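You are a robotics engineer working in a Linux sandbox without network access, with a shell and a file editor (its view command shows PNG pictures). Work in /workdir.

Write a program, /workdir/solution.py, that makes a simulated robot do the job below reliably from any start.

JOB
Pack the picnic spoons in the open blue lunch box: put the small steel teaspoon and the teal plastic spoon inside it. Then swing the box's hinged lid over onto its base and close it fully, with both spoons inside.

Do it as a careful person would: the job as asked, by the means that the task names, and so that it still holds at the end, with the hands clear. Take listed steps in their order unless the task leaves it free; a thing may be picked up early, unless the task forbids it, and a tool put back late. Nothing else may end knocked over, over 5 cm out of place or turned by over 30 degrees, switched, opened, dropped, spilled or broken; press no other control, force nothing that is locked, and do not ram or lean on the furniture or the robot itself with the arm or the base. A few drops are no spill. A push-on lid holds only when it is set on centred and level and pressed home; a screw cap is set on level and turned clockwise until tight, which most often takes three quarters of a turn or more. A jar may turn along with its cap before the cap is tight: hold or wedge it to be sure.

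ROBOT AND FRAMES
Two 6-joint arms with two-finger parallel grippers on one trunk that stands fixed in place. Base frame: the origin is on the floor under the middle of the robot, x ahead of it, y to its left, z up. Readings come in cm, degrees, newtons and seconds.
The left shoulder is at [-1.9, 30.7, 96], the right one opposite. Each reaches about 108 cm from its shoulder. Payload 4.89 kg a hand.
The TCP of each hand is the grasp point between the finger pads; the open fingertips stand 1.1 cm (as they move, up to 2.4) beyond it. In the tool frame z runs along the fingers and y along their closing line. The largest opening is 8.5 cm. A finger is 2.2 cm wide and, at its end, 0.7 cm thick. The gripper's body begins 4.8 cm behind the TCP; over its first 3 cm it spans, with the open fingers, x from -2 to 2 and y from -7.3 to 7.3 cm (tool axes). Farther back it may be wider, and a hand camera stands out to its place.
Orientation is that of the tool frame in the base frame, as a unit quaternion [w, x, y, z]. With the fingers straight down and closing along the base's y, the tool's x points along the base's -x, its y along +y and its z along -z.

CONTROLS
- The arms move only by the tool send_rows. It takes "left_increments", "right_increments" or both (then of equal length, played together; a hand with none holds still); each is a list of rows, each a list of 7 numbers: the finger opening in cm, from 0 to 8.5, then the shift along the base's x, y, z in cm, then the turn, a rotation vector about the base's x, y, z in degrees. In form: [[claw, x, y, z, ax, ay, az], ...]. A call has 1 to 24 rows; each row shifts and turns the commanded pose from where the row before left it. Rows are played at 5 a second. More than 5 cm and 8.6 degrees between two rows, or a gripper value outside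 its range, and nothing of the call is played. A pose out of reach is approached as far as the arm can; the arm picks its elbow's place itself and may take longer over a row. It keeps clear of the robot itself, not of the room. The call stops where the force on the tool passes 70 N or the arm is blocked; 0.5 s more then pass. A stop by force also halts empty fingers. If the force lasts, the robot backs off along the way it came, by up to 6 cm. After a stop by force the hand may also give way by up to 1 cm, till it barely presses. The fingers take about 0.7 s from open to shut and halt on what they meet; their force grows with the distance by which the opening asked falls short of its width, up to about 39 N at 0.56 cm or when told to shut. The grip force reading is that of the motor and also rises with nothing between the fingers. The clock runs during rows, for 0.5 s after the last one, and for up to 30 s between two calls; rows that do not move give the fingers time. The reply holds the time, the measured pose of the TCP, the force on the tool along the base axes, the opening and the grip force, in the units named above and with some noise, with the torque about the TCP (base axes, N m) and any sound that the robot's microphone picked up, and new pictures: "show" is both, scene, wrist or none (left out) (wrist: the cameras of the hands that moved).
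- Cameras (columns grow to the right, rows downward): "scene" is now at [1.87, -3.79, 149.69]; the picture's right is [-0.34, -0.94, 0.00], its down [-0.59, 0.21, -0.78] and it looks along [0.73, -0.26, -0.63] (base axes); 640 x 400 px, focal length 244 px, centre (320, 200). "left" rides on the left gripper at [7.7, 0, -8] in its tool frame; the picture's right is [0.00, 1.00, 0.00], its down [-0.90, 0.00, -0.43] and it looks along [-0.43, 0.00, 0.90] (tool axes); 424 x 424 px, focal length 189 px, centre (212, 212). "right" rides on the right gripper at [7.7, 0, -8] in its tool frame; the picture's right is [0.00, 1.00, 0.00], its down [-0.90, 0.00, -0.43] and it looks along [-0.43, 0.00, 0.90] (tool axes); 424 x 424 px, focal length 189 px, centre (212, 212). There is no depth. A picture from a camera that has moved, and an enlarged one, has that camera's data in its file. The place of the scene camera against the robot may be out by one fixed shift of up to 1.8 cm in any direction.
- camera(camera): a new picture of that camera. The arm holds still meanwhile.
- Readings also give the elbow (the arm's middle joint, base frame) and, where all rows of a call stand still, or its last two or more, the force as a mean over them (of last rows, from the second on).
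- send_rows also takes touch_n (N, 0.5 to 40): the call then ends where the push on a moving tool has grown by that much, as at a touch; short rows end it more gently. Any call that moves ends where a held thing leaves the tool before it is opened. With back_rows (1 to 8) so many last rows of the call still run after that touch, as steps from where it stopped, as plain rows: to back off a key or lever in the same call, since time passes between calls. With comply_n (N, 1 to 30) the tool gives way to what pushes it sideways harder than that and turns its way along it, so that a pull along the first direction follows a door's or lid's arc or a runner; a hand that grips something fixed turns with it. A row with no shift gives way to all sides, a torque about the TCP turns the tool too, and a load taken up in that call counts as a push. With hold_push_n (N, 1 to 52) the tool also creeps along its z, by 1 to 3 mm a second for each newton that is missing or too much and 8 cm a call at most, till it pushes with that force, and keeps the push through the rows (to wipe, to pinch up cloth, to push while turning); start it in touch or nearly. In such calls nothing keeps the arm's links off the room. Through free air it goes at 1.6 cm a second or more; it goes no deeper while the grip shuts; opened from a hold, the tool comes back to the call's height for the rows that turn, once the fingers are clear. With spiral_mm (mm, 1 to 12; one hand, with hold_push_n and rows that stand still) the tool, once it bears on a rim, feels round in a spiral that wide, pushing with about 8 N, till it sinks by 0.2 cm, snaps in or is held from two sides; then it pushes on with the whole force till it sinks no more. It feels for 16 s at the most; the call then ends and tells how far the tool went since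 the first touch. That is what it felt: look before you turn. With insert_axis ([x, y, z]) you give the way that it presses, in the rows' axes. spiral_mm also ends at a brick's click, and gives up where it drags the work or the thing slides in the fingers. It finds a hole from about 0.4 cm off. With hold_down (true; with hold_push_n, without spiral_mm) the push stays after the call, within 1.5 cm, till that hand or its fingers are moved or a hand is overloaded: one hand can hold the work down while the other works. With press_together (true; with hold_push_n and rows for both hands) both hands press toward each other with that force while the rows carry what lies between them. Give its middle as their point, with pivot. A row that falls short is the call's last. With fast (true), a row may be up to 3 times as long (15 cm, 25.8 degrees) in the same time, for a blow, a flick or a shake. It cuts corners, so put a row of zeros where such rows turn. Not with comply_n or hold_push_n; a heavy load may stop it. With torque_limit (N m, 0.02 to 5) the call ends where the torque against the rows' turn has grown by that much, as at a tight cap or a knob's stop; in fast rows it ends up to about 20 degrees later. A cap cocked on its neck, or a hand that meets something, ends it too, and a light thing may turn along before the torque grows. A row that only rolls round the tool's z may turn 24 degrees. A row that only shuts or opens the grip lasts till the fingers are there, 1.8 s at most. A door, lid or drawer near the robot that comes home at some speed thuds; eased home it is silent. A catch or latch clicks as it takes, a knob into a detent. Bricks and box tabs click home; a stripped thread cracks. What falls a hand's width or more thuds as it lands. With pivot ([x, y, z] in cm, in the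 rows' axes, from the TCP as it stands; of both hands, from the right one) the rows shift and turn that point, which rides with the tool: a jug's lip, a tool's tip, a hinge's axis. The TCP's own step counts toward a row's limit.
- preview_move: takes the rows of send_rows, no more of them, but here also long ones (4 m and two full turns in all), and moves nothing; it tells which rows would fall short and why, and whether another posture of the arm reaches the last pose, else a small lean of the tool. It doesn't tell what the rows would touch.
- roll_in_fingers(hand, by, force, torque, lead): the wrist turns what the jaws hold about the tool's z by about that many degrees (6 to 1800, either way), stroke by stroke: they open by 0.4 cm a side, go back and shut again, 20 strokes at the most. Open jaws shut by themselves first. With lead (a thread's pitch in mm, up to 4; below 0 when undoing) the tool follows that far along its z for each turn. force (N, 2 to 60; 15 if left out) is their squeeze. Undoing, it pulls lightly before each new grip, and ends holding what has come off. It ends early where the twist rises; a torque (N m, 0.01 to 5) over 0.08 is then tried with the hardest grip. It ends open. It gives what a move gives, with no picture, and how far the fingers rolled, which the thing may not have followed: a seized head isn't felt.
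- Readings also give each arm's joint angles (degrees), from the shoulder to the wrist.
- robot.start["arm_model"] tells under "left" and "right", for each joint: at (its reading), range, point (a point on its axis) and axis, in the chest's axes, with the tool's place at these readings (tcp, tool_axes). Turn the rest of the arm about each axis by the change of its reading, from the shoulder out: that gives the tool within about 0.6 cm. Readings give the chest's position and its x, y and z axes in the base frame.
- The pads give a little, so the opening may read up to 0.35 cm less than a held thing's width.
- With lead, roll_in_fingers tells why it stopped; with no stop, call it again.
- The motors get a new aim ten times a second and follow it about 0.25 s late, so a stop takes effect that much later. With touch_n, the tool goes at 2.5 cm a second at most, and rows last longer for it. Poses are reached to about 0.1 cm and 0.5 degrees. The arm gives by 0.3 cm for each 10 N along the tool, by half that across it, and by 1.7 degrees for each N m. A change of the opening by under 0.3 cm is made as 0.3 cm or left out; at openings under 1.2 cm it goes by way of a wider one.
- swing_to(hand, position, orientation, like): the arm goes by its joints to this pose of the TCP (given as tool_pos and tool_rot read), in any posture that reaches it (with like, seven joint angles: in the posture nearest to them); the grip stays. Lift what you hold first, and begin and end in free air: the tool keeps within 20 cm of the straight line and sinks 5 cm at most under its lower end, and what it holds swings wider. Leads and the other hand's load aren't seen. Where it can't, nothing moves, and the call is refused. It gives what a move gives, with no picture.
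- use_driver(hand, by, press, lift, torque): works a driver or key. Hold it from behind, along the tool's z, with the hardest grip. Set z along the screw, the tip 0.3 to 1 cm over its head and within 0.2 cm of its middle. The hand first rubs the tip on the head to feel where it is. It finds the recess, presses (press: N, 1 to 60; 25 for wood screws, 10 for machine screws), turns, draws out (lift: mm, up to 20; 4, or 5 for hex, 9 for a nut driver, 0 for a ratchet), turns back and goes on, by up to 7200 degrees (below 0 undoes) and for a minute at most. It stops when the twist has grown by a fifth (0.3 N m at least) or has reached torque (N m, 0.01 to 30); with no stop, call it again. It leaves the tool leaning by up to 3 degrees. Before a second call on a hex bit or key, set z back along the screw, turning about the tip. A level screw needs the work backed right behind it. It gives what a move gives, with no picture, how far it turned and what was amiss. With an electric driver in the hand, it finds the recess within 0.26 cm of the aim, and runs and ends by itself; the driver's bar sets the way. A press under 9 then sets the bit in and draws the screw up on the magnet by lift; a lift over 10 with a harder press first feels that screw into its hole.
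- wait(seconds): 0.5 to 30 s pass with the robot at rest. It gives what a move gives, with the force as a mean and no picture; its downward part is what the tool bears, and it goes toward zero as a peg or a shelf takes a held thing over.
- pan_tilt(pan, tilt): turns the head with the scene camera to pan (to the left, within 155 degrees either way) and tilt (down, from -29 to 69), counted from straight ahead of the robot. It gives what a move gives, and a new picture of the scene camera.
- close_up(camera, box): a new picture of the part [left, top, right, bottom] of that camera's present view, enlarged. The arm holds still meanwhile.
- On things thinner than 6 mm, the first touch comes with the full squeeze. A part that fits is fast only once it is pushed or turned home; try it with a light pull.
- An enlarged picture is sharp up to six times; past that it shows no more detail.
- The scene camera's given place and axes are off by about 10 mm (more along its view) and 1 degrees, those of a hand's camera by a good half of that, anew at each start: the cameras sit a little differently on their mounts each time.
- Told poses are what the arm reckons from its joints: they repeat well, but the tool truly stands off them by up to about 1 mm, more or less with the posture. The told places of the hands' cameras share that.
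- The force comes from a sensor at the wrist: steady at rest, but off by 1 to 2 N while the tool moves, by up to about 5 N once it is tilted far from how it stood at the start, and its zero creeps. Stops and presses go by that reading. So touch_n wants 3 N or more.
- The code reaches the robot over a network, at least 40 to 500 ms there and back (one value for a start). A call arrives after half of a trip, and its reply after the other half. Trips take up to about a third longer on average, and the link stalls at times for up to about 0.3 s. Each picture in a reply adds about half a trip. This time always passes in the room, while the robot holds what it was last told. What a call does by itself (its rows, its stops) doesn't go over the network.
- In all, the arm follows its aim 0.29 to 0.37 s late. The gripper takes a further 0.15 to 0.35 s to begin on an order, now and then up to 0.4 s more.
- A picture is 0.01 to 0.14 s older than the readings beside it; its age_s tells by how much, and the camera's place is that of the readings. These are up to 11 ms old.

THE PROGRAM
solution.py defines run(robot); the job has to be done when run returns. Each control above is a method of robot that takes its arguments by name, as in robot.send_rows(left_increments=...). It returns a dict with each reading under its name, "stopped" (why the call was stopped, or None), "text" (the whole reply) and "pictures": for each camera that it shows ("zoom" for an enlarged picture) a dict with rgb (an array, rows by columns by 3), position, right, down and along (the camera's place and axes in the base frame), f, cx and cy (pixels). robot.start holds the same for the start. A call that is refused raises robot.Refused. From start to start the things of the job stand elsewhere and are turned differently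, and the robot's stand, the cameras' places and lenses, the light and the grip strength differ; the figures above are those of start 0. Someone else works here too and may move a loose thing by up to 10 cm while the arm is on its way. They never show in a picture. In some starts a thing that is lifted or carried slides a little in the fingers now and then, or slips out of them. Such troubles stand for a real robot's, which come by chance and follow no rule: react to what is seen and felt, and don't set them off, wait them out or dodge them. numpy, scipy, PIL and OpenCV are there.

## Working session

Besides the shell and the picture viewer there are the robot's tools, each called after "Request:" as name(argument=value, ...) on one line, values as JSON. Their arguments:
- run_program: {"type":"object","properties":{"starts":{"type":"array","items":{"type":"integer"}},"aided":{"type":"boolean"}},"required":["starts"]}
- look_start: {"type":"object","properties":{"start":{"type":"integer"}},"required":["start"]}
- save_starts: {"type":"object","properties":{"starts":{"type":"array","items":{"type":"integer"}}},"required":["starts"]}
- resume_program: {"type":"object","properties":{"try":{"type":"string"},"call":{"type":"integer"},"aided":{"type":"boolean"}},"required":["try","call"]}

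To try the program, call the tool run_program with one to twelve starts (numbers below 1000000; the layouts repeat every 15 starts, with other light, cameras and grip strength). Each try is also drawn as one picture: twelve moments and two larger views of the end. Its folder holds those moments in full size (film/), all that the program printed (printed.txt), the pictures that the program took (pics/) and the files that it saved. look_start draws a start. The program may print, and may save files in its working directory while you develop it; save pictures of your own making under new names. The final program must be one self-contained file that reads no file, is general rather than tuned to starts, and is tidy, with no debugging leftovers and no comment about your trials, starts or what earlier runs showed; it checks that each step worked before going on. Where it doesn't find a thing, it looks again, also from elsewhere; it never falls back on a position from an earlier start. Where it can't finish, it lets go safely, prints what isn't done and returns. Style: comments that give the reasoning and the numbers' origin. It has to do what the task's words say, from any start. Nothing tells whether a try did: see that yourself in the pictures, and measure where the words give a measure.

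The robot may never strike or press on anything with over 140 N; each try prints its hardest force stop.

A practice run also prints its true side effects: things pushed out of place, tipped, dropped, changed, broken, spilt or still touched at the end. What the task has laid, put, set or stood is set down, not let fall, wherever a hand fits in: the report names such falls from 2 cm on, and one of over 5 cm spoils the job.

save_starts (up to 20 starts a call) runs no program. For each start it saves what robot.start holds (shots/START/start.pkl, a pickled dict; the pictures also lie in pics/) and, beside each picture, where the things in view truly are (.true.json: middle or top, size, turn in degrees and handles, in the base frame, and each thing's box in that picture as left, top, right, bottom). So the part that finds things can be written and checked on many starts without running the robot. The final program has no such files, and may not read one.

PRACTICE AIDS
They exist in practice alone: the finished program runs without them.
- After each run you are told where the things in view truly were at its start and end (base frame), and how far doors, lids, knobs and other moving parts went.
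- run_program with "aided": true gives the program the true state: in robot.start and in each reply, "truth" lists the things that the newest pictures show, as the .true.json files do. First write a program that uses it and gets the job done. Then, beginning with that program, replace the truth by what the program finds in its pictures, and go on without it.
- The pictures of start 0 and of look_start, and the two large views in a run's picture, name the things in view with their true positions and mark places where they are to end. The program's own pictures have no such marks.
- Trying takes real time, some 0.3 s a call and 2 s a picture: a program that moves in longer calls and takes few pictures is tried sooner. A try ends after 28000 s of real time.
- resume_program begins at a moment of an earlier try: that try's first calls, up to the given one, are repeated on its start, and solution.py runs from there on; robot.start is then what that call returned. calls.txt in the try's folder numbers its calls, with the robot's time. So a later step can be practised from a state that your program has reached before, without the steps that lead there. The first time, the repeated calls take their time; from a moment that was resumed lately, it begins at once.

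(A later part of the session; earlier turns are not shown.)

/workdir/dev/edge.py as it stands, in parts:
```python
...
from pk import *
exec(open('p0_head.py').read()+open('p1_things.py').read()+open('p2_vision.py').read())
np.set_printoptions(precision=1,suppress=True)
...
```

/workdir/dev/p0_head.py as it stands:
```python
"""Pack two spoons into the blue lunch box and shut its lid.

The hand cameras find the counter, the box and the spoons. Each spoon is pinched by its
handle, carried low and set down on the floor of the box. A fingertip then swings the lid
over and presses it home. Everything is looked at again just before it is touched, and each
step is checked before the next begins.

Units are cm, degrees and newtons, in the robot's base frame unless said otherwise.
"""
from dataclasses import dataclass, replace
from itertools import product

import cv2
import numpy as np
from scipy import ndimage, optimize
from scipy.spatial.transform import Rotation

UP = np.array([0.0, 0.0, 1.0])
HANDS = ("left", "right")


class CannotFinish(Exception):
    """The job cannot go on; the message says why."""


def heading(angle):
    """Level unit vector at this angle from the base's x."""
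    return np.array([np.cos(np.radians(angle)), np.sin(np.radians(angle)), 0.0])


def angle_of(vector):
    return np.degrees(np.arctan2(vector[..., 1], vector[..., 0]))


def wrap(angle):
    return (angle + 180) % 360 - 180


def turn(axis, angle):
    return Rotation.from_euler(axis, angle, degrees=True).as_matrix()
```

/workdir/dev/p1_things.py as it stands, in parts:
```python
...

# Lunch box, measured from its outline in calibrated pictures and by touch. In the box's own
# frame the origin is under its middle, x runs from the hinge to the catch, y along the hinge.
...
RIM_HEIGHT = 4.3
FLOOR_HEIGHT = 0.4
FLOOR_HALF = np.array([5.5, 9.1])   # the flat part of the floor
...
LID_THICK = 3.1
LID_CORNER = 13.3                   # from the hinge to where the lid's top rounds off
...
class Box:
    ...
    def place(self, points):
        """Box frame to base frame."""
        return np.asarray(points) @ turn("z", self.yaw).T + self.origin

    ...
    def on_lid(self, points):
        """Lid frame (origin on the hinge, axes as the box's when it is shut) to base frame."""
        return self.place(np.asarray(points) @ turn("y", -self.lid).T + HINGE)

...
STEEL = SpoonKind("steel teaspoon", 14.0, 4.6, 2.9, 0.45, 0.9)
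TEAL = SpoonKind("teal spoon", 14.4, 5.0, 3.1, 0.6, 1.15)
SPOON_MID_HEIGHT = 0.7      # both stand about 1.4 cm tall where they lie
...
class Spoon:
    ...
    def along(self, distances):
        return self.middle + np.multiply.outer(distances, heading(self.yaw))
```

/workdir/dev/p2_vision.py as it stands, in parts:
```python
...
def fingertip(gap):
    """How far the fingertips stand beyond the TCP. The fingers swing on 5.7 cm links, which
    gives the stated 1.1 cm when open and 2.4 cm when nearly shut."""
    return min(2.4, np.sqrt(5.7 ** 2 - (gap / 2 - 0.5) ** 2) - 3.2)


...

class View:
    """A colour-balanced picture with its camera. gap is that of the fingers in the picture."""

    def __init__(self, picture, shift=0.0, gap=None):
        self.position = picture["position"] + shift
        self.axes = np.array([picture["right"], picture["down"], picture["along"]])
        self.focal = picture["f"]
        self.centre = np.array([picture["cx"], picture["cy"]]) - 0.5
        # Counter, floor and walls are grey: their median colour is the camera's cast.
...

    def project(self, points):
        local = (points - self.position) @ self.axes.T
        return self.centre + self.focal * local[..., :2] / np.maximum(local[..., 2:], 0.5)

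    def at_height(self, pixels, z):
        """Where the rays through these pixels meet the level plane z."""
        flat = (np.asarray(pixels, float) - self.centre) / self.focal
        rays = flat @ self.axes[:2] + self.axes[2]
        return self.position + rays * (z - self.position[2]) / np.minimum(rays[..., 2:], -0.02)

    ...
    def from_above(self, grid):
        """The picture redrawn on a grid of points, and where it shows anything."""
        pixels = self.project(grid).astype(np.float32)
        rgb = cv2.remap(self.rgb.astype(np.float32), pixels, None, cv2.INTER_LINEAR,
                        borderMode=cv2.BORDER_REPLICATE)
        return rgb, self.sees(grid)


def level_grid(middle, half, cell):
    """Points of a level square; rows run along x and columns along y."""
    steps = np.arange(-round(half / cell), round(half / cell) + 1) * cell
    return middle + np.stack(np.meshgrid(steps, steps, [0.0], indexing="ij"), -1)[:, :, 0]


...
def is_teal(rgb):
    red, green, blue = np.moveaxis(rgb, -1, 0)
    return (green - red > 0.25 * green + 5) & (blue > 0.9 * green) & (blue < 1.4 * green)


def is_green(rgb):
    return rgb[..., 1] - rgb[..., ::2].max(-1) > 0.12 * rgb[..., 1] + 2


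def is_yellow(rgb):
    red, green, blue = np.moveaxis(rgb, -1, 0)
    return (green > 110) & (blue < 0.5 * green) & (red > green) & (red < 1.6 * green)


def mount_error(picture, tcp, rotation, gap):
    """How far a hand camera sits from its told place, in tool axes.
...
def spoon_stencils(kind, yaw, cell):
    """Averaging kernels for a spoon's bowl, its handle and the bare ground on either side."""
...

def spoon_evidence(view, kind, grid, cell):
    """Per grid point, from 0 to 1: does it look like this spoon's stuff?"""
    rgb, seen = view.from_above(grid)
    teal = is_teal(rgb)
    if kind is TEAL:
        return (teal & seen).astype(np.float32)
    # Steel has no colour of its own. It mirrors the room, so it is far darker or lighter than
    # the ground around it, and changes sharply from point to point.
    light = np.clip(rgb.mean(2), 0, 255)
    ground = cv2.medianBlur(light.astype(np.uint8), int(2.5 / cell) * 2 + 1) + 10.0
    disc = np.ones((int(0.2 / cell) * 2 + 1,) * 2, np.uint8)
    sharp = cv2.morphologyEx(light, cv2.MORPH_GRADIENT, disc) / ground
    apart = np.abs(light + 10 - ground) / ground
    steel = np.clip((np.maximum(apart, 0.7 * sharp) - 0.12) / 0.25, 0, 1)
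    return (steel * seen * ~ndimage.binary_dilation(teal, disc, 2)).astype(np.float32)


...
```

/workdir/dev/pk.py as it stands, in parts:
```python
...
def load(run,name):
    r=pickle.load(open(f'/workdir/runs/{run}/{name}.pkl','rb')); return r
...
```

View /workdir/v/a.png

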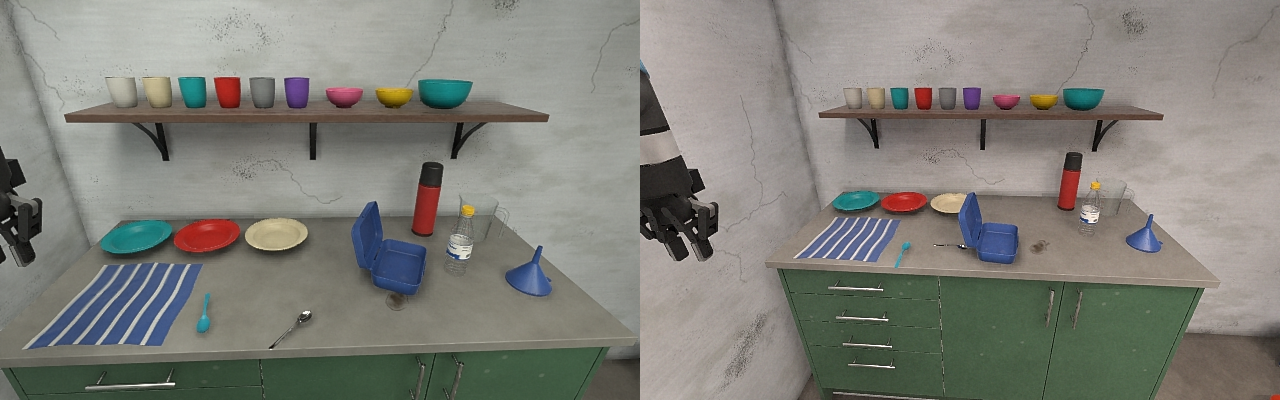

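```bash
cd /workdir/dev; python3 - <<'EOF'
s=open('p2_vision.py').read()
a=s.index('class View:'); b=s.index('    def project(self')
s=s[:a]+'''def past_gripper(across, down, gap):
    """Whether a hand camera's ray, given by its tangents, misses the gripper. That fills a wedge
    at the foot of the picture; the bounds allow for the play of the camera's mount."""
    aside = np.abs(across) - 0.045 * gap
    return ((down < 0.04) | (aside > 0.16 + 0.3 * down)) & (down < 0.27 + 0.33 * aside)


class View:
    """A colour-balanced picture with its camera. gap is that of the fingers in the picture."""

    def __init__(self, picture, shift=0.0, gap=None):
        self.position = picture["position"] + shift
        self.axes = np.array([picture["right"], picture["down"], picture["along"]])
        self.focal = picture["f"]
        self.centre = np.array([picture["cx"], picture["cy"]]) - 0.5
        # Counter, floor and walls are grey: their median colour is the camera's cast.
        rgb = cv2.GaussianBlur(picture["rgb"].astype(np.float32), (0, 0), 0.6)
        top = rgb.max(2)
        greyish = (top > 60) & (top - rgb.min(2) < 0.3 * top)
        self.rgb = rgb * (128 / np.median(rgb[greyish], 0) if greyish.sum() > 500 else 1)
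        self.open = np.ones(top.shape, bool)
        if gap is not None:
            rows, columns = np.indices(top.shape)
            self.open = past_gripper((columns - self.centre[0]) / self.focal,
                                     (rows - self.centre[1]) / self.focal, gap)

    def hide(self, centres, radii):
        """Leave out the parts of the picture that these balls cover."""
        cover = np.zeros(self.open.shape, np.uint8)
        depths = (centres - self.position) @ self.axes[2]
        for (x, y), radius, depth in zip(self.project(centres), radii, depths):
            if depth > radius:
                cv2.circle(cover, (int(x), int(y)), int(1.2 * self.focal * radius / depth), 1, -1)
        self.open &= cover == 0

'''+s[b:]
s=s.replace('''def is_green(rgb):''','''def is_grey(rgb):
    return np.ptp(rgb, axis=-1) < 0.2 * rgb.max(-1)


def is_green(rgb):''')
a=s.index('def spoon_evidence')
s=s[:a]+'''def spoon_evidence(view, kind, grid, cell, in_box):
    """Per grid point, from 0 to 1: is it like this spoon's stuff, and is it unlike bare ground?"""
    rgb, seen = view.from_above(grid)
    teal = is_teal(rgb)
    if kind is TEAL:
        evidence = teal * seen
        return evidence.astype(np.float32), evidence.astype(np.float32)
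    # Steel has no colour of its own. It mirrors the room, so it is far darker or lighter than
    # the ground around it, and changes sharply from point to point.
    light = np.clip(rgb.mean(2), 0, 255)
    ground = cv2.medianBlur(light.astype(np.uint8), int(2.5 / cell) * 2 + 1) + 10.0
    disc = np.ones((int(0.2 / cell) * 2 + 1,) * 2, np.uint8)
    sharp = cv2.morphologyEx(light, cv2.MORPH_GRADIENT, disc) / ground
    apart = np.abs(light + 10 - ground) / ground
    steel = np.clip((np.maximum(apart, 0.7 * sharp) - 0.12) / 0.25, 0, 1)
    steel *= ~ndimage.binary_dilation(teal, disc, 2)
    # On the counter, colour beside it gives away a stripe of the cloth or a plate's rim.
    clutter = steel if in_box else np.maximum(steel, 0.8 * ~(is_grey(rgb) | teal))
    return (steel * seen).astype(np.float32), (clutter * seen).astype(np.float32)


def match_spoon(view, kind, middle, half, cell, yaws, in_box, allowed=None):
    """The best match of a spoon's outline within half cm of middle, on middle's level."""
    grid = level_grid(middle, half + kind.length / 2 + 1.6, cell)
    evidence, clutter = spoon_evidence(view, kind, grid, cell, in_box)
    mask = np.abs(grid - middle).max(-1) <= half
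    if allowed is not None:
        mask &= allowed(grid)
    best = Spoon(kind, middle, 0.0, -1.0)
    for yaw in yaws:
        bowl, handle, left, right = (
            cv2.filter2D(image, -1, stencil) for image, stencil in
            zip((evidence, evidence, clutter, clutter), spoon_stencils(kind, yaw, cell)))
        # The geometric mean wants both parts: a stain has no handle, an edge no bowl.
        score = np.sqrt(np.maximum(bowl * handle, 0)) - np.maximum(left, right)
        score = np.where(mask, score, -1)
        peak = np.unravel_index(score.argmax(), score.shape)
        if score[peak] > best.score:
            best = Spoon(kind, grid[peak], yaw, float(score[peak]))
    return best


def find_spoon(view, kind, middle, half, in_box=False, allowed=None):
    """Search coarsely in all turns, then finely around the best match."""
    rough = match_spoon(view, kind, middle, half, 0.2, range(0, 360, 5), in_box, allowed)
    if rough.score <= 0:
        return rough
    return match_spoon(view, kind, rough.middle, 0.8, 0.1, rough.yaw + np.arange(-5, 5.1), in_box)


def find_front_edge(views, height):
    """The counter's front edge as a point on it and the level direction toward the wall.
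    It runs above the green cupboard, whose top the worktop's 3 cm hide."""
    points = []
    for view in views:
        green = ndimage.binary_opening(is_green(view.rgb) & view.open, iterations=2)
        for column in range(0, green.shape[1], 6):
            rows = np.flatnonzero(green[:-8, column])
            if len(rows) > 4 and view.open[rows[-1] + 6, column]:
                points.append(view.at_height([column, rows[-1] + 0.5], height - 3))
    if len(points) < 20:
        return None
    slope, x = stats.theilslopes(*np.array(points).T[:2])[:2]
    return np.array([x, 0, height]), np.array([1, -slope, 0]) / np.hypot(1, slope)


def find_bottle(views, height):
    """The top of the water bottle, the one tall thing near the box, by its yellow cap."""
    caps = []
    for view in views:
        patches, count = ndimage.label(is_yellow(view.rgb) & view.open)
        for patch in range(1, count + 1):
            pixels = np.argwhere(patches == patch)[:, ::-1]
            cap = view.at_height(pixels.mean(0), height + BOTTLE_HEIGHT)
            away = np.linalg.norm(cap - view.position)
            width = np.sqrt(len(pixels)) * away / view.focal
            if away < 90 and 1.2 < width < 5.5:     # the cap is 3.2 cm across
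                caps.append((away, cap))
    return min(caps, key=lambda found: found[0])[1] if caps else None


'''
open('p2_vision.py','w').write(s)
s=open('p0_head.py').read().replace('ndimage, optimize','ndimage, optimize, stats'); open('p0_head.py','w').write(s)
s=open('p1_things.py').read()
s=s.replace('''        return self.middle + np.multiply.outer(distances, heading(self.yaw))

''','''        return self.middle + np.multiply.outer(distances, heading(self.yaw))


# The kitchen, measured from the counter's top and its front edge.
USUAL_COUNTER_HEIGHT = 90.0     # only the first guess: the pictures, then a touch, correct it
SHELF_FRONT, SHELF_UNDERSIDE = 37.0, 41.0
BACK_ROW = 46.0                 # the flask and the shelf's brackets begin this far back
BOTTLE_HEIGHT, BOTTLE_RADIUS = 21.0, 3.2


@dataclass
class Room:
    """What the arms have to keep clear of."""
    edge: np.ndarray
    inward: np.ndarray
    height: float
    box: Box
    bottle: np.ndarray = None

    def depth(self, points):
        """How far points lie behind the counter's front edge."""
        return (points - self.edge) @ self.inward

    def distance(self, points):
        """How far points are from the box, the shelf, the back row and the bottle."""
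        depth, above = self.depth(points), points[..., 2] - self.height
        shelf = np.hypot(np.maximum(SHELF_FRONT - depth, 0), np.maximum(SHELF_UNDERSIDE - above, 0))
        nearest = np.minimum(np.minimum(shelf, BACK_ROW + 3 - depth), self.box.distance(points))
        if self.bottle is not None:
            off = points - self.bottle + BOTTLE_RADIUS / 2 * UP
            off[..., 2] = np.maximum(off[..., 2], 0)
            nearest = np.minimum(nearest, np.linalg.norm(off, axis=-1) - BOTTLE_RADIUS)
        return nearest

''')
open('p1_things.py','w').write(s)
EOF
cat > p3_arm.py <<'EOF'
# ---------------------------------------------------------------- the arms

# A pose is [x, y, z, yaw, lean_x, lean_y]: the TCP, the roll of the downward tool about its own
# axis (0 with the camera toward the robot), and by how many degrees the fingers point along
# the base's x and y. Poses can be blended linearly without passing the last joint's stop.
FINGERS_DOWN = np.diag([-1.0, 1.0, -1.0])

# Lengths from robot.start["arm_model"].
SHOULDERS = {"left": np.array([6.0, 42.0, 96.0]), "right": np.array([6.0, -42.0, 96.0])}
WRIST_OFFSET = {"left": -13.4, "right": 13.4}   # of the wrist, to the left of the arm's plane
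UPPER_ARM, FOREARM, WRIST_LINK, TOOL_LENGTH = 42.5, 39.2, 10.0, 24.2
FULL_REACH = 80.6       # shoulder to wrist with the elbow still bent by about 20 degrees
FULL_TWIST = 165.0      # the last joint stops at 175 degrees

CAMERA_AT = np.array([7.7, 0.0, -8.0])
CAMERA_AXES = np.array([[0.0, 1.0, 0.0], [-0.902, 0.0, -0.432], [-0.432, 0.0, 0.902]])


def unit(vectors):
    return vectors / np.linalg.norm(vectors, axis=-1, keepdims=True)


def swing(lean):
    """Rotation that tips the downward direction by the lean [x, y]."""
    vectors = np.stack([lean[:, 1], -lean[:, 0], np.zeros(len(lean))], 1)
    return Rotation.from_rotvec(vectors, degrees=True).as_matrix()


def rotation_of(poses):
    flat = np.reshape(poses, (-1, 6))
    rotations = swing(flat[:, 4:]) @ turn("z", flat[:, 3:4]) @ FINGERS_DOWN
    return rotations.reshape(*np.shape(poses)[:-1], 3, 3)


def arm_plane(hand, wrists):
    """Compass direction of the upright plane in which the arm bends to get its wrist there."""
    out = (wrists - SHOULDERS[hand])[..., :2]
    share = np.clip(WRIST_OFFSET[hand] / np.linalg.norm(out, axis=-1), -1, 1)
    return angle_of(out) - np.degrees(np.arcsin(share))


def pose_of(hand, points, rotations):
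    """Poses for TCP points and tool rotations, with the yaw that the last joint can have."""
    shape = np.shape(points)[:-1]
    points, rotations = np.reshape(points, (-1, 3)), np.reshape(rotations, (-1, 3, 3))
    axis = rotations[:, :, 2]
    tilt = np.arccos(np.clip(-axis[:, 2], -1, 1))
    lean = np.degrees(axis[:, :2] / np.sinc(tilt / np.pi)[:, None])
    yaw = angle_of(-(swing(lean).transpose(0, 2, 1) @ rotations)[:, :, 0])
    plane = arm_plane(hand, points - TOOL_LENGTH * axis)
    return np.column_stack([points, plane + wrap(yaw - plane), lean]).reshape(*shape, 6)


def shifted(poses, offsets):
    return poses + np.concatenate([offsets, np.zeros_like(offsets)], -1)


def hand_balls(gap):
    """The gripper as balls [x, y, z, radius] in tool axes: four for the pads, then links, body
    and camera. They follow the stated sizes and the gripper's outline in the pictures."""
    half = gap / 2
    side = [(half + 0.3, 1.5, 1.0), (half + 0.6, 0.0, 1.1), (half + 0.8, -2.3, 1.8),
            (half + 2.4, -3.8, 1.9), (half / 4 + 4.3, -6.2, 2.2), (4.0, -8.7, 2.5)]
    return np.array([(0, sign * y, z, radius) for y, z, radius in side for sign in (1, -1)]
                    + [(0, 0, z, 4.2) for z in (-8, -12, -16, -20)]
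                    + [(8.2, 0, -9.5, 3.0), (5, 0, -12.5, 2.0)])


def lowest_tip(rotations, gap):
    """How far the lowest corner of the fingertips lies below the TCP."""
    up_x, up_y, up_z = np.abs(np.moveaxis(rotations[..., 2, :], -1, 0))
    return 1.1 * up_x + (gap / 2 + 0.7) * up_y + fingertip(gap) * up_z


def arm_at(hand, poses, balls):
    """Whether the arm reaches the poses elbow up, and the centres and radii of balls that
    cover it there: those given in tool axes, then the wrist joints and the forearm."""
    rotations = rotation_of(poses)
    axis = rotations[..., 2]
    wrist = poses[..., :3] - TOOL_LENGTH * axis
    plane = np.radians(arm_plane(hand, wrist))
    left = np.stack([-np.sin(plane), np.cos(plane), np.zeros_like(plane)], -1)
    link = unit(np.cross(axis, left))
    knuckle = wrist - WRIST_LINK * link
    forearm_end = knuckle - WRIST_OFFSET[hand] * left
    span = forearm_end - SHOULDERS[hand]
    length = np.linalg.norm(span, axis=-1, keepdims=True)
    ahead = (length ** 2 + UPPER_ARM ** 2 - FOREARM ** 2) / (2 * length)
    elbow = (SHOULDERS[hand] + ahead * span / length
             + np.sqrt(np.maximum(UPPER_ARM ** 2 - ahead ** 2, 0)) * np.cross(span / length, left))
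    twist = np.degrees(np.arccos(np.clip(-(link * rotations[..., 0]).sum(-1), -1, 1)))
    reaches = ((length[..., 0] < FULL_REACH) & (twist < FULL_TWIST)
               & (np.abs(poses[..., 3] - np.degrees(plane)) < 180))
    joints = [wrist, (wrist + knuckle) / 2, knuckle, (knuckle + forearm_end) / 2, forearm_end]
    forearm = [forearm_end + share * (elbow - forearm_end) for share in np.arange(1, 7) / 6]
    tool = poses[..., None, :3] + balls[:, :3] @ np.swapaxes(rotations, -1, -2)
    centres = np.concatenate([tool, np.stack(joints + forearm, -2)], -2)
    return reaches, centres, np.concatenate([balls[:, 3], [5.5] * 5, [4.5] * 6])


class Arms:
    """The robot's controls in terms of poses, and its hand cameras put right."""

    def __init__(self, robot):
        self.robot = robot
        self.reading = robot.start
        self.gap = {hand: float(np.clip(robot.start[f"{hand}_finger_gap"], 0, 8.5))
                    for hand in HANDS}
        self.mount = {hand: np.zeros(3) for hand in HANDS}
        self.clicks = 0

    def pose(self, hand):
        w, x, y, z = self.reading[f"{hand}_tool_rot"]
        return pose_of(hand, np.array(self.reading[f"{hand}_tool_pos"], float),
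                       Rotation.from_quat([x, y, z, w]).as_matrix())

    def opening(self, hand):
        return self.reading[f"{hand}_finger_gap"]

    def lift_force(self, hand):
        return self.reading[f"{hand}_force"][2]

    def send(self, hand, steps, **options):
        """Play steps [x, y, z, ax, ay, az]. False if something stopped them."""
        rows = [[float(self.gap[hand]), *map(float, step)] for step in steps]
        for first in range(0, len(rows), 24):
            self.reading = self.robot.send_rows(**{f"{hand}_increments": rows[first:first + 24]},
                                                **options)
            self.clicks += "click" in str(self.reading.get("heard", ""))
            if self.reading["stopped"]:
                return False
        return True

    def follow(self, hand, waypoints, step=4.0, **options):
        """Go through the poses in rows of at most step cm, and 7.5 degrees as the limit is 8.6."""
        poses = [self.pose(hand)]
        for goal in waypoints:
            change = goal - poses[-1]
            rows = max(np.linalg.norm(change[:3]) / step,
                       (abs(change[3]) + np.linalg.norm(change[4:])) / 7.5, 1)
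            poses.extend(np.linspace(poses[-1], goal, int(np.ceil(rows)) + 1)[1:])
        poses = np.array(poses)
        rotations = Rotation.from_matrix(rotation_of(poses))
        turns = (rotations[1:] * rotations[:-1].inv()).as_rotvec(degrees=True)
        return self.send(hand, np.hstack([np.diff(poses[:, :3], axis=0), turns]), **options)

    def rise(self, hand, distance, step=2.0, **options):
        """Move straight up, or down for a distance below 0."""
        rows = max(int(np.ceil(abs(distance) / step)), 1)
        return self.send(hand, [[0, 0, distance / rows, 0, 0, 0]] * rows, **options)

    def feel_down(self, hand, distance):
        """Sink slowly until something is touched. True if it was. 4 N is clear of the sensor's
        noise on the move."""
        return not self.rise(hand, -distance, step=0.3, touch_n=4.0)

    def grip(self, hand, gap):
        if abs(gap - self.gap[hand]) > 0.05:
            self.gap[hand] = gap
            self.send(hand, np.zeros((1, 6)))

    def calibrate(self, hand):
        self.grip(hand, 8.5)
        pose = self.pose(hand)
        picture = self.robot.camera(camera=hand)["pictures"][hand]
        self.mount[hand] = mount_error(picture, pose[:3], rotation_of(pose), 8.5)

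    def look(self, hand, zoom=False):
        """A new view from the hand; zoom enlarges the part that the gripper leaves free."""
        if zoom:
            picture = self.robot.close_up(camera=hand, box=[82, 0, 342, 260])["pictures"]["zoom"]
        else:
            picture = self.robot.camera(camera=hand)["pictures"][hand]
        view = View(picture, rotation_of(self.pose(hand)) @ self.mount[hand], self.opening(hand))
        view.hide(*self.balls(other(hand)))
        return view

    def balls(self, hand):
        return arm_at(hand, self.pose(hand), hand_balls(self.opening(hand)))[1:]


def other(hand):
    return HANDS[1 - HANDS.index(hand)]


EOF
cat > p4_plan.py <<'EOF'
# ---------------------------------------------------------------- planning

PICK_GAP = 3.2      # a centimetre to spare on either side of a handle
RELEASE_GAP = 2.2   # frees the widest handle, yet stays off the wall and the other spoon
HELD_GAP = 0.8
LANE = 2.3          # the spoons lie this far to either side of the box's middle
OVER_RIM = RIM_HEIGHT + 1.3     # height of a carried spoon's underside above the counter

# Where an idle hand waits, out of the other's way and with its camera on the work.
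PARKED = {"left": np.array([45.0, 32.0, 124.0, -35.0, 22.0, -16.0]),
          "right": np.array([45.0, -42.0, 124.0, 30.0, 24.0, 14.0])}


@dataclass
class Grasp:
    """How a hand holds a spoon: at this distance from its middle, with the camera on the side of
    the bowl (flip 180) or the handle (0), and the tool leaning along the spoon by pitch."""
    hand: str
    kind: SpoonKind
    at: float
    flip: float
    pitch: float

    def rotation(self, yaw, roll):
        """The tool on a level spoon; roll leans it about the spoon's length."""
        return (turn("z", yaw + self.flip) @ turn("x", roll) @ turn("y", self.pitch)
                @ FINGERS_DOWN)

    def pose(self, middle, yaw, roll, ground, gap):
        """Fingertips on the ground, with the pads astride the handle."""
        rotation = self.rotation(yaw, roll)
        height = lowest_tip(rotation, gap)
        tcp = np.append(middle[:2], ground + SPOON_MID_HEIGHT) + self.at * heading(yaw)
        axis = rotation[:, 2]
        return pose_of(self.hand, tcp + axis * (height - SPOON_MID_HEIGHT) / axis[2], rotation)

    def balls(self):
        """Gripper and spoon."""
        pose = self.pose(np.zeros(3), 0.0, 0.0, 0.0, HELD_GAP)
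        spoon = Spoon(self.kind, SPOON_MID_HEIGHT * UP, 0.0).along([-6.4, -3.2, 0.0, 3.0, 5.6])
        local = (spoon - pose[:3]) @ rotation_of(pose)
        return np.vstack([hand_balls(HELD_GAP),
                          np.column_stack([local, [0.7, 0.7, 0.7, 1.3, 1.5]])])


@dataclass
class Move:
    """One way to take a spoon to a place, with the lean about the spoon at either end."""
    cost: float
    grasp: Grasp
    pick_roll: float
    place_roll: float
    place_yaw: float


def lane_middle(box, kind):
    return box.place([LANE if kind is TEAL else -LANE, 0, 0])


def ground_under(room, point):
    inside = (np.abs(room.box.local(point)[:2]) < FLOOR_HALF + 1).all()
    return room.height + FLOOR_HEIGHT * inside


def backed_off(pose, distance):
    """The pose lifted clear of what lies there, then drawn back along the tool."""
    return shifted(pose, 2.0 * UP - distance * rotation_of(pose)[:, 2])


class Planner:
    """Chooses poses and paths that the arm reaches and that keep it clear of the room."""

    def __init__(self, room):
        self.room = room

    def clearance(self, hand, poses, balls, beside=None):
        """The arm's least distance from the room and from the balls beside it; -9 out of reach."""
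        reaches, centres, radii = arm_at(hand, poses, balls)
        free = self.room.distance(centres) - radii
        # Only the pads and a held spoon may come down to the counter.
        bulky = radii > 1.6
        free[..., bulky] = np.minimum(free[..., bulky],
                                      centres[..., bulky, 2] - radii[bulky] - self.room.height)
        free = free.min(-1)
        if beside is not None:
            apart = np.linalg.norm(centres[..., bulky, None, :] - beside[0], axis=-1)
            free = np.minimum(free, (apart - radii[bulky, None] - beside[1]).min((-1, -2)) - 2)
        return np.where(reaches, free, -9.0)

    def cheapest_roll(self, grasp, middle, yaw, rolls, gap, approach):
        """The best lean about the spoon for coming down on this place, with its cost. Lean costs
        its degrees; so does coming nearer than 2.5 cm to something, and under 0.6 cm is out."""
        ground = ground_under(self.room, middle + grasp.at * heading(yaw))
        poses = np.array([grasp.pose(middle, yaw, roll, ground, gap) for roll in rolls])
        ways = np.array([np.linspace(pose, approach(pose), 4) for pose in poses])
        free = self.clearance(grasp.hand, ways, hand_balls(gap)).min(1)
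        cost = np.where(free > 0.6, np.abs(rolls) + 12 * np.maximum(2.5 - free, 0), np.inf)
        return cost.min(), rolls[cost.argmin()]

    def placing(self, grasp, middle, yaws):
        """Cost, roll and spoon yaw for setting the spoon down there. A roll costs little here:
        it only tips the narrow spoon about its length."""
        options = [(*self.cheapest_roll(grasp, middle, yaw, np.arange(-28, 29, 4), RELEASE_GAP,
                                        lambda pose: shifted(pose, (OVER_RIM + 1) * UP)), yaw)
                   for yaw in yaws]
        cost, roll, yaw = min(options)
        return 0.5 * cost, roll, yaw

    def picks(self, spoon):
        """All ways to pinch the spoon's handle as (cost, grasp, roll), the best first. A leaning
        pad meets the thin handle with a corner only, so upright is best."""
        found = []
        for hand, at, flip, pitch in product(HANDS, (-1.5, -3.0, 0.0), (0, 180), range(-30, 31, 10)):
            grasp = Grasp(hand, spoon.kind, at, flip, pitch)
            cost, roll = self.cheapest_roll(grasp, spoon.middle, spoon.yaw, np.arange(-16, 17, 4),
                                            PICK_GAP, lambda pose: backed_off(pose, 8))
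            cost += abs(roll) + abs(pitch) * (1 + abs(pitch) / 40) + 5 * abs(at + 1.5) + 5 * (not flip)
            if np.isfinite(cost):
                found.append((cost, grasp, roll))
        return sorted(found, key=lambda pick: pick[0])

    def into_box(self, spoon, hands=HANDS):
        """The best Move of the spoon straight into its lane, or None."""
        box, best = self.room.box, None
        for cost, grasp, roll in self.picks(spoon):
            if best and cost >= best.cost:
                break
            if grasp.hand in hands:
                more, place_roll, yaw = self.placing(grasp, lane_middle(box, spoon.kind),
                                                     (box.yaw + 90, box.yaw - 90))
                if cost + more < (best.cost if best else np.inf):
                    best = Move(cost + more, grasp, roll, place_roll, yaw)
        return best

    def relay(self, spoon, spots):
        """For a spoon that no one hand gets into the box well: the best Move to one of the free
        spots from which the other hand does, and that spot."""
        picks = self.picks(spoon)
        if not picks:
            return None, None
        cost, grasp, roll = picks[0]
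        # First the spots that are near for both arms.
        spots = sorted(spots, key=lambda spot: max(np.linalg.norm(spot - SHOULDERS[hand])
                                                   for hand in HANDS)
                       + 0.4 * np.linalg.norm(spot - self.room.box.origin))
        best = None, None
        for spot in spots[:3]:
            more, place_roll, yaw = self.placing(grasp, spot, spoon.yaw + np.array([0, 60, -60]))
            onward = self.into_box(Spoon(spoon.kind, spot, yaw), [other(grasp.hand)])
            if onward and cost + more + onward.cost < (best[0].cost if best[0] else np.inf):
                best = Move(cost + more + onward.cost, grasp, roll, place_roll, yaw), spot
        return best

    def route(self, hand, start, goal, balls, beside, loaded):
        """Waypoints from start to goal: the straight line if it is clear, else the shortest clear
        one of many detours. A spoon is kept low and over the counter."""
        random = np.random.default_rng(0)
        count = 2500
        share = np.sort(random.uniform(-0.15, 1.15, (count, 2)).clip(0, 1), 1)[..., None]
        turned = np.where(random.random((count, 1, 1)) < 0.5, share,
                          np.sort(random.random((count, 2)).round(), 1)[..., None])
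        vias = start + np.concatenate([share.repeat(3, 2), turned.repeat(3, 2)], 2) * (goal - start)
        size = np.linspace(0, 1, count)[:, None, None] ** 0.5
        vias += size * (random.normal(size=(count, 1, 6)) + 0.5 * random.normal(size=(count, 2, 6))
                        ) * [10, 10, 8, 15, 8, 8]
        vias[..., 2] = np.maximum(vias[..., 2], min(start[2], goal[2]))
        paths = np.concatenate([np.tile(start, (count, 1, 1)), vias, np.tile(goal, (count, 1, 1))], 1)
        paths[0] = np.linspace(start, goal, 4)
        scale = np.array([1, 1, 1, 0.15, 0.4, 0.4])     # cm that the hand's parts move per degree
        cost = np.linalg.norm(np.diff(paths, axis=1) * scale, axis=2).sum(1)
        if loaded:
            cost += 2 * paths[..., 2].max(1) + 8 * np.maximum(7 - self.room.depth(paths[:, 1:3, :3]), 0).max(1)
        at_ends = self.clearance(hand, np.array([start, goal]), balls, beside)
        steps = np.linspace(0, 1, 12)[:, None]
        for margin in (3.0, 1.5):
            for batch in np.array_split(np.argsort(cost), 50):
                poses = (paths[batch, :-1, None] + steps * np.diff(paths[batch], axis=1)[:, :, None]
                         ).reshape(len(batch), -1, 6)
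                # Where an end is tight, the margin is asked for only on the way out of it.
                from_ends = np.linalg.norm((poses[..., None, :] - [start, goal]) * scale, axis=-1)
                wanted = np.minimum(margin, (at_ends - 0.2 + 0.15 * from_ends).min(-1))
                clear = np.flatnonzero((self.clearance(hand, poses, balls) >= wanted).all(1))
                for index in clear:
                    if (self.clearance(hand, poses[index], balls, beside) >= wanted[index]).all():
                        return paths[batch[index], 1:]
        raise CannotFinish(f"the {hand} hand has no clear way")

    def viewpoint(self, hand, points, ranges, near, balls, gap, see_through_box=False):
        """A pose from which the hand's camera looks down on the points, close to the pose near,
        with its cost. Points that are hidden or outside the picture cost most."""
        middle = points.mean(0)
        outward = heading(angle_of(middle - SHOULDERS[hand]))[:2]
        leans = [near[4:]] + [outward * ahead + [-outward[1] * aside, outward[0] * aside]
                              * np.ones(2) for ahead in (0, 12, 24, 36) for aside in (0, -15, 15)]
        poses = np.array([[0, 0, 0, near[3] + yaw, *lean] for lean in leans
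                          for yaw in range(-180, 180, 30) for _ in ranges], float)
        rotations = rotation_of(poses)
        # The free part of the picture is centred 21 degrees above the camera's axis.
        sight = rotations @ unit(np.array([0, -0.38, 1]) @ CAMERA_AXES)
        cameras = middle - sight * np.resize(ranges, len(poses))[:, None]
        poses = pose_of(hand, cameras - rotations @ CAMERA_AT, rotations)
        local = (points - cameras[:, None]) @ rotations @ CAMERA_AXES.T
        across, down = np.moveaxis(local[..., :2] / local[..., 2:], -1, 0)
        seen = past_gripper(across, down, gap) & (np.maximum(abs(across), -down) < 1.05)
        if not see_through_box:
            rays = (points[:, None] + np.arange(0.5, 22, 0.6)[:, None]
                    * unit(cameras[:, None] - points)[:, :, None])
            seen &= (self.room.box.distance(rays) > 0.15).all(-1)
        cost = (150 * (1 - seen.mean(1)) + 0.3 * np.degrees(np.arccos(-sight[:, 2]))
                + 0.5 * np.linalg.norm((poses - near) * [1, 1, 1, 0.3, 0.5, 0.5], axis=1))
        cost[self.clearance(hand, poses, balls) < 3] = np.inf
        return cost.min(), poses[cost.argmin()]

    def finger_options(self, place, yaws):
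        """(cost, hand, rotation) for shut fingers working at this place, leaning only outward."""
        for hand, lean, aside, yaw in product(HANDS, range(0, 41, 8), (0, -40, 40), yaws):
            if lean or not aside:
                toward = heading(angle_of(place - SHOULDERS[hand]) + aside)[:2]
                yield lean + 0.1 * abs(aside), hand, rotation_of([0, 0, 0, yaw, *(lean * toward)])

    def lid_swing(self):
        """Hand and poses that bring a shut finger down behind the lid and swing it over.

        The box weighs so little that only a push along the lid's arc turns the lid and leaves
        the box standing. So a point on the side of the pads, 2 cm above their end, follows the
        circle of the lid's top corner: from 9 degrees behind it to well past the 70 degrees
        at which the lid's own weight takes over."""
        box, best = self.room.box, (np.inf, None, None)
        angles = np.linspace(box.lid + 9, 45, 12)
        forward = heading(box.yaw)
        for (cost, hand, rotation), aside in product(
                self.finger_options(box.origin, (box.yaw, box.yaw + 180)), (0, -3, 3)):
            cost += 2 * abs(aside)
            if cost >= best[0]:
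                continue
            axis = rotation[:, 2]
            to_tcp = -0.4 * axis - 1.1 * unit(forward - (forward @ axis) * axis)
            corners = [replace(box, lid=angle).on_lid([LID_CORNER, aside, LID_THICK])
                       for angle in angles]
            points = np.array([corners[0] - 4.5 * axis, *corners]) + to_tcp
            poses = pose_of(hand, points, np.tile(rotation, (len(points), 1, 1)))
            # The pads are meant to touch; the rest must clear the lid wherever it then is.
            free = min(Planner(replace(self.room, box=replace(box, lid=min(angle, box.lid))))
                       .clearance(hand, pose, hand_balls(0)[6:])
                       for pose, angle in zip(poses, [box.lid, *angles]))
            cost += 12 * max(2.5 - free, 0) + 10 * max(-axis @ forward, 0)
            if free > 0.3 and cost < best[0]:
                best = cost, hand, poses
        if best[1] is None:
            raise CannotFinish("no hand can get behind the lid")
        return best[1:]

    def lid_press(self, nears):
        """Hand and pose with the shut fingertips on the shut lid, just behind its catch."""
        box = replace(self.room.box, lid=0.0)
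        spot, best = box.on_lid([LID_CORNER - 1.6, 0, LID_THICK]), (np.inf, None, None)
        for cost, hand, rotation in self.finger_options(spot, box.yaw + np.arange(0, 360, 90)):
            tcp = spot - fingertip(0) * rotation[:, 2]
            tcp[2] = spot[2] + lowest_tip(rotation, 0)
            pose = pose_of(hand, tcp, rotation)
            free = self.clearance(hand, shifted(np.tile(pose, (3, 1)), np.outer([-1.5, 2, 6], UP)),
                                  hand_balls(0)[6:]).min()
            cost += 12 * max(2.5 - free, 0) + 0.05 * np.linalg.norm(pose - nears[hand])
            if free > 0.3 and cost < best[0]:
                best = cost, hand, pose
        if best[1] is None:
            raise CannotFinish("no hand reaches the catch")
        return best[1:]


EOF
cat > tp.py <<'EOF'
import time,json,pickle,sys
exec(''.join(open(f).read() for f in('p0_head.py','p1_things.py','p2_vision.py','p3_arm.py','p4_plan.py')))
np.set_printoptions(precision=0,suppress=True)
E={0:(53.5,2.9),1:(56.7,7),2:(52.7,1.8),3:(57.4,4.9),4:(76,3),5:(58.9,4.3),6:(53.7,2.1),7:(60.4,1.6),8:(53.8,-1.3),9:(58.3,6.5),10:(55.2,-.3),11:(58.7,3.8),12:(72,0),13:(56.6,-1.2),14:(55.6,-3.1)}
def layout(s):
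    T={t['name']:t for t in json.load(open(f'../shots/{s}/pics/000_scene.true.json'))['things']}
    lid=T['lunch box lid']; piv=np.array(lid['pivot']); fr=unit((piv-lid['centre'])*[1,1,0])
    o=piv+7*fr; o[2]=91
    room=Room(np.array([E[s][0],0,91]),heading(E[s][1]),91.,Box(o,float(angle_of(fr))),np.array(T['lid']['centre']) if 'lid' in T else None)
    return room,[Spoon(k,np.array(T[n]['centre']),T[n]['yaw']) for k,n in((STEEL,'teaspoon'),(TEAL,'teal plastic spoon'))]
if __name__=='__main__':
  S=pickle.load(open('../shots/0/start.pkl','rb')); 
  class R: start=S
  A=Arms(R); print(A.pose('left'),A.balls('left')[0][-1],S['left_elbow'],A.balls('right')[0][-1],S['right_elbow'])
  for s in range(15):
    room,sp=layout(s); P=Planner(room); t=time.process_time(); out=f'{s}:'
    for x in sp:
        m=P.into_box(x)
        out+=f' | {m.cost:.0f} {m.grasp.hand[0]} at{m.grasp.at} f{m.grasp.flip} p{m.grasp.pitch} r{m.pick_roll},{m.place_roll}' if m else ' | none'
    h,ps=P.lid_swing(); h2,p=P.lid_press(PARKED)
    print(out,'| lid',h[0],ps[1][3:],'press',h2[0],p[3:],round(time.process_time()-t,1))
EOF
python3 tp.py
```

```text
[ 39.   3. 120.   0.   0.  -0.] [  6.  42. 138.] [6.1, 41.11, 138.51] [ -2. -41. 138.] [-2.4, -40.49, 137.61]
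0: | 11 r at-1.5 f180 p0 r0,-12 | 11 r at-1.5 f180 p0 r0,-8 | lid r [32.  0.  0.] press r [32.  0.  0.] 0.7
1: | 11 l at-1.5 f180 p0 r0,-12 | 11 l at-1.5 f180 p0 r0,-12 | lid r [94.  0.  0.] press r [4. 0. 0.] 0.7
2: | 11 r at-1.5 f180 p0 r0,12 | 38 r at0.0 f180 p-10 r4,12 | lid r [-113.    8.    2.] press r [67.  0.  0.] 1.0
3: | 11 r at-1.5 f180 p0 r0,12 | 40 l at-1.5 f180 p10 r-8,-12 | lid r [13.  0.  0.] press r [13.  0.  0.] 0.7Traceback (most recent call last):
  File "/workdir/dev/tp.py", line 20, in <module>
    h,ps=P.lid_swing(); h2,p=P.lid_press(PARKED)
         ~~~~~~~~~~~^^
  File "<string>", line 912, in lid_swing
CannotFinish: no hand can get behind the lid
```

```bash
cd /workdir/dev; sed -i 's/self.finger_options(box.origin, (box.yaw, box.yaw + 180)), (0, -3, 3)):/self.finger_options(box.origin, box.yaw + np.arange(0, 360, 90)),\n                (0, -3, 3, -6, 6)):/; s/^LANE = 2.3 /LANE = 2.0 /; s/angles = np.linspace(box.lid + 9, 45, 12)/angles = np.linspace(box.lid + 9, 52, 11)/' p4_plan.py; python3 - <<'EOF'
s=open('p4_plan.py').read()
s=s.replace('''            cost += 2 * abs(aside)
''','''            cost += 2 * abs(aside) + 6 * abs(rotation[:, 1] @ forward)
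''')
open('p4_plan.py','w').write(s)
EOF
wc -l p*_*.py; python3 tp.py
```

```text
   42 p0_head.py
  123 p1_things.py
  312 p2_vision.py
  185 p3_arm.py
  271 p4_plan.py
  933 total
[ 39.   3. 120.   0.   0.  -0.] [  6.  42. 138.] [6.1, 41.11, 138.51] [ -2. -41. 138.] [-2.4, -40.49, 137.61]
0: | 9 r at-1.5 f180 p0 r0,-12 | 10 r at-1.5 f180 p0 r0,-8 | lid r [32.  0.  0.] press r [32.  0.  0.] 1.2
1: | 9 l at-1.5 f180 p0 r0,-12 | 9 l at-1.5 f180 p0 r0,-12 | lid r [94.  0.  0.] press r [4. 0. 0.] 0.9
2: | 9 r at-1.5 f180 p0 r0,12 | 36 r at0.0 f180 p-10 r4,12 | lid r [-113.    8.    2.] press r [67.  0.  0.] 1.9
3: | 9 r at-1.5 f180 p0 r0,12 | 27 l at-3.0 f180 p0 r0,-20 | lid r [13.  0.  0.] press r [13.  0.  0.] 1.1
4: | 101 l at-3.0 f0 p-30 r12,4 | 68 l at-1.5 f0 p-30 r0,-12 | lid l [-101.   27.  -17.] press r [-11.  15.   4.] 2.5
5: | 17 r at-1.5 f180 p0 r-4,-12 | 31 r at-1.5 f180 p-10 r4,-4 | lid l [-126.   26.  -19.] press r [54.  0.  0.] 2.5
6: | 9 r at-1.5 f180 p0 r0,12 | 21 l at-1.5 f180 p10 r0,-12 | lid r [76.  0.  0.] press r [-14.   0.   0.] 1.5
7: | 21 r at-1.5 f180 p-10 r0,12 | 12 l at-1.5 f180 p0 r0,-12 | lid r [-27.   0.   0.] press r [63.  0.  0.] 0.6
8: | 9 r at-1.5 f180 p0 r0,-12 | 9 r at-1.5 f180 p0 r0,-12 | lid r [52.  0.  0.] press r [52.  0.  0.] 1.3
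9: | 43 l at-1.5 f180 p0 r16,-4 | 10 l at-1.5 f180 p0 r0,-8 | lid r [-47.   0.   0.] press r [43.  0.  0.] 0.5
10: | 35 r at0.0 f180 p-10 r0,-12 | 21 r at-1.5 f180 p10 r0,12 | lid r [-118.    0.    0.] press r [62.  0.  0.] 1.0
11: | 18 l at-1.5 f180 p0 r0,-20 | 37 r at-1.5 f180 p-10 r-8,-12 | lid r [-8.  8.  2.] press r [-8.  0.  0.] 1.8
12: | 76 l at-3.0 f0 p-30 r0,12 | 28 r at0.0 f180 p-10 r0,-12 | lid l [-121.   26.  -19.] press r [59.  0.  0.] 2.7
13: | 9 l at-1.5 f180 p0 r0,-12 | 45 r at-1.5 f180 p-10 r-12,-12 | lid r [-47.   8.  -2.] press r [43.  0.  0.] 2.2
14: | 40 l at-3.0 f0 p-10 r0,12 | 9 l at-1.5 f180 p0 r0,12 | lid r [26.  7.  3.] press r [26.  0.  0.] 1.2
```

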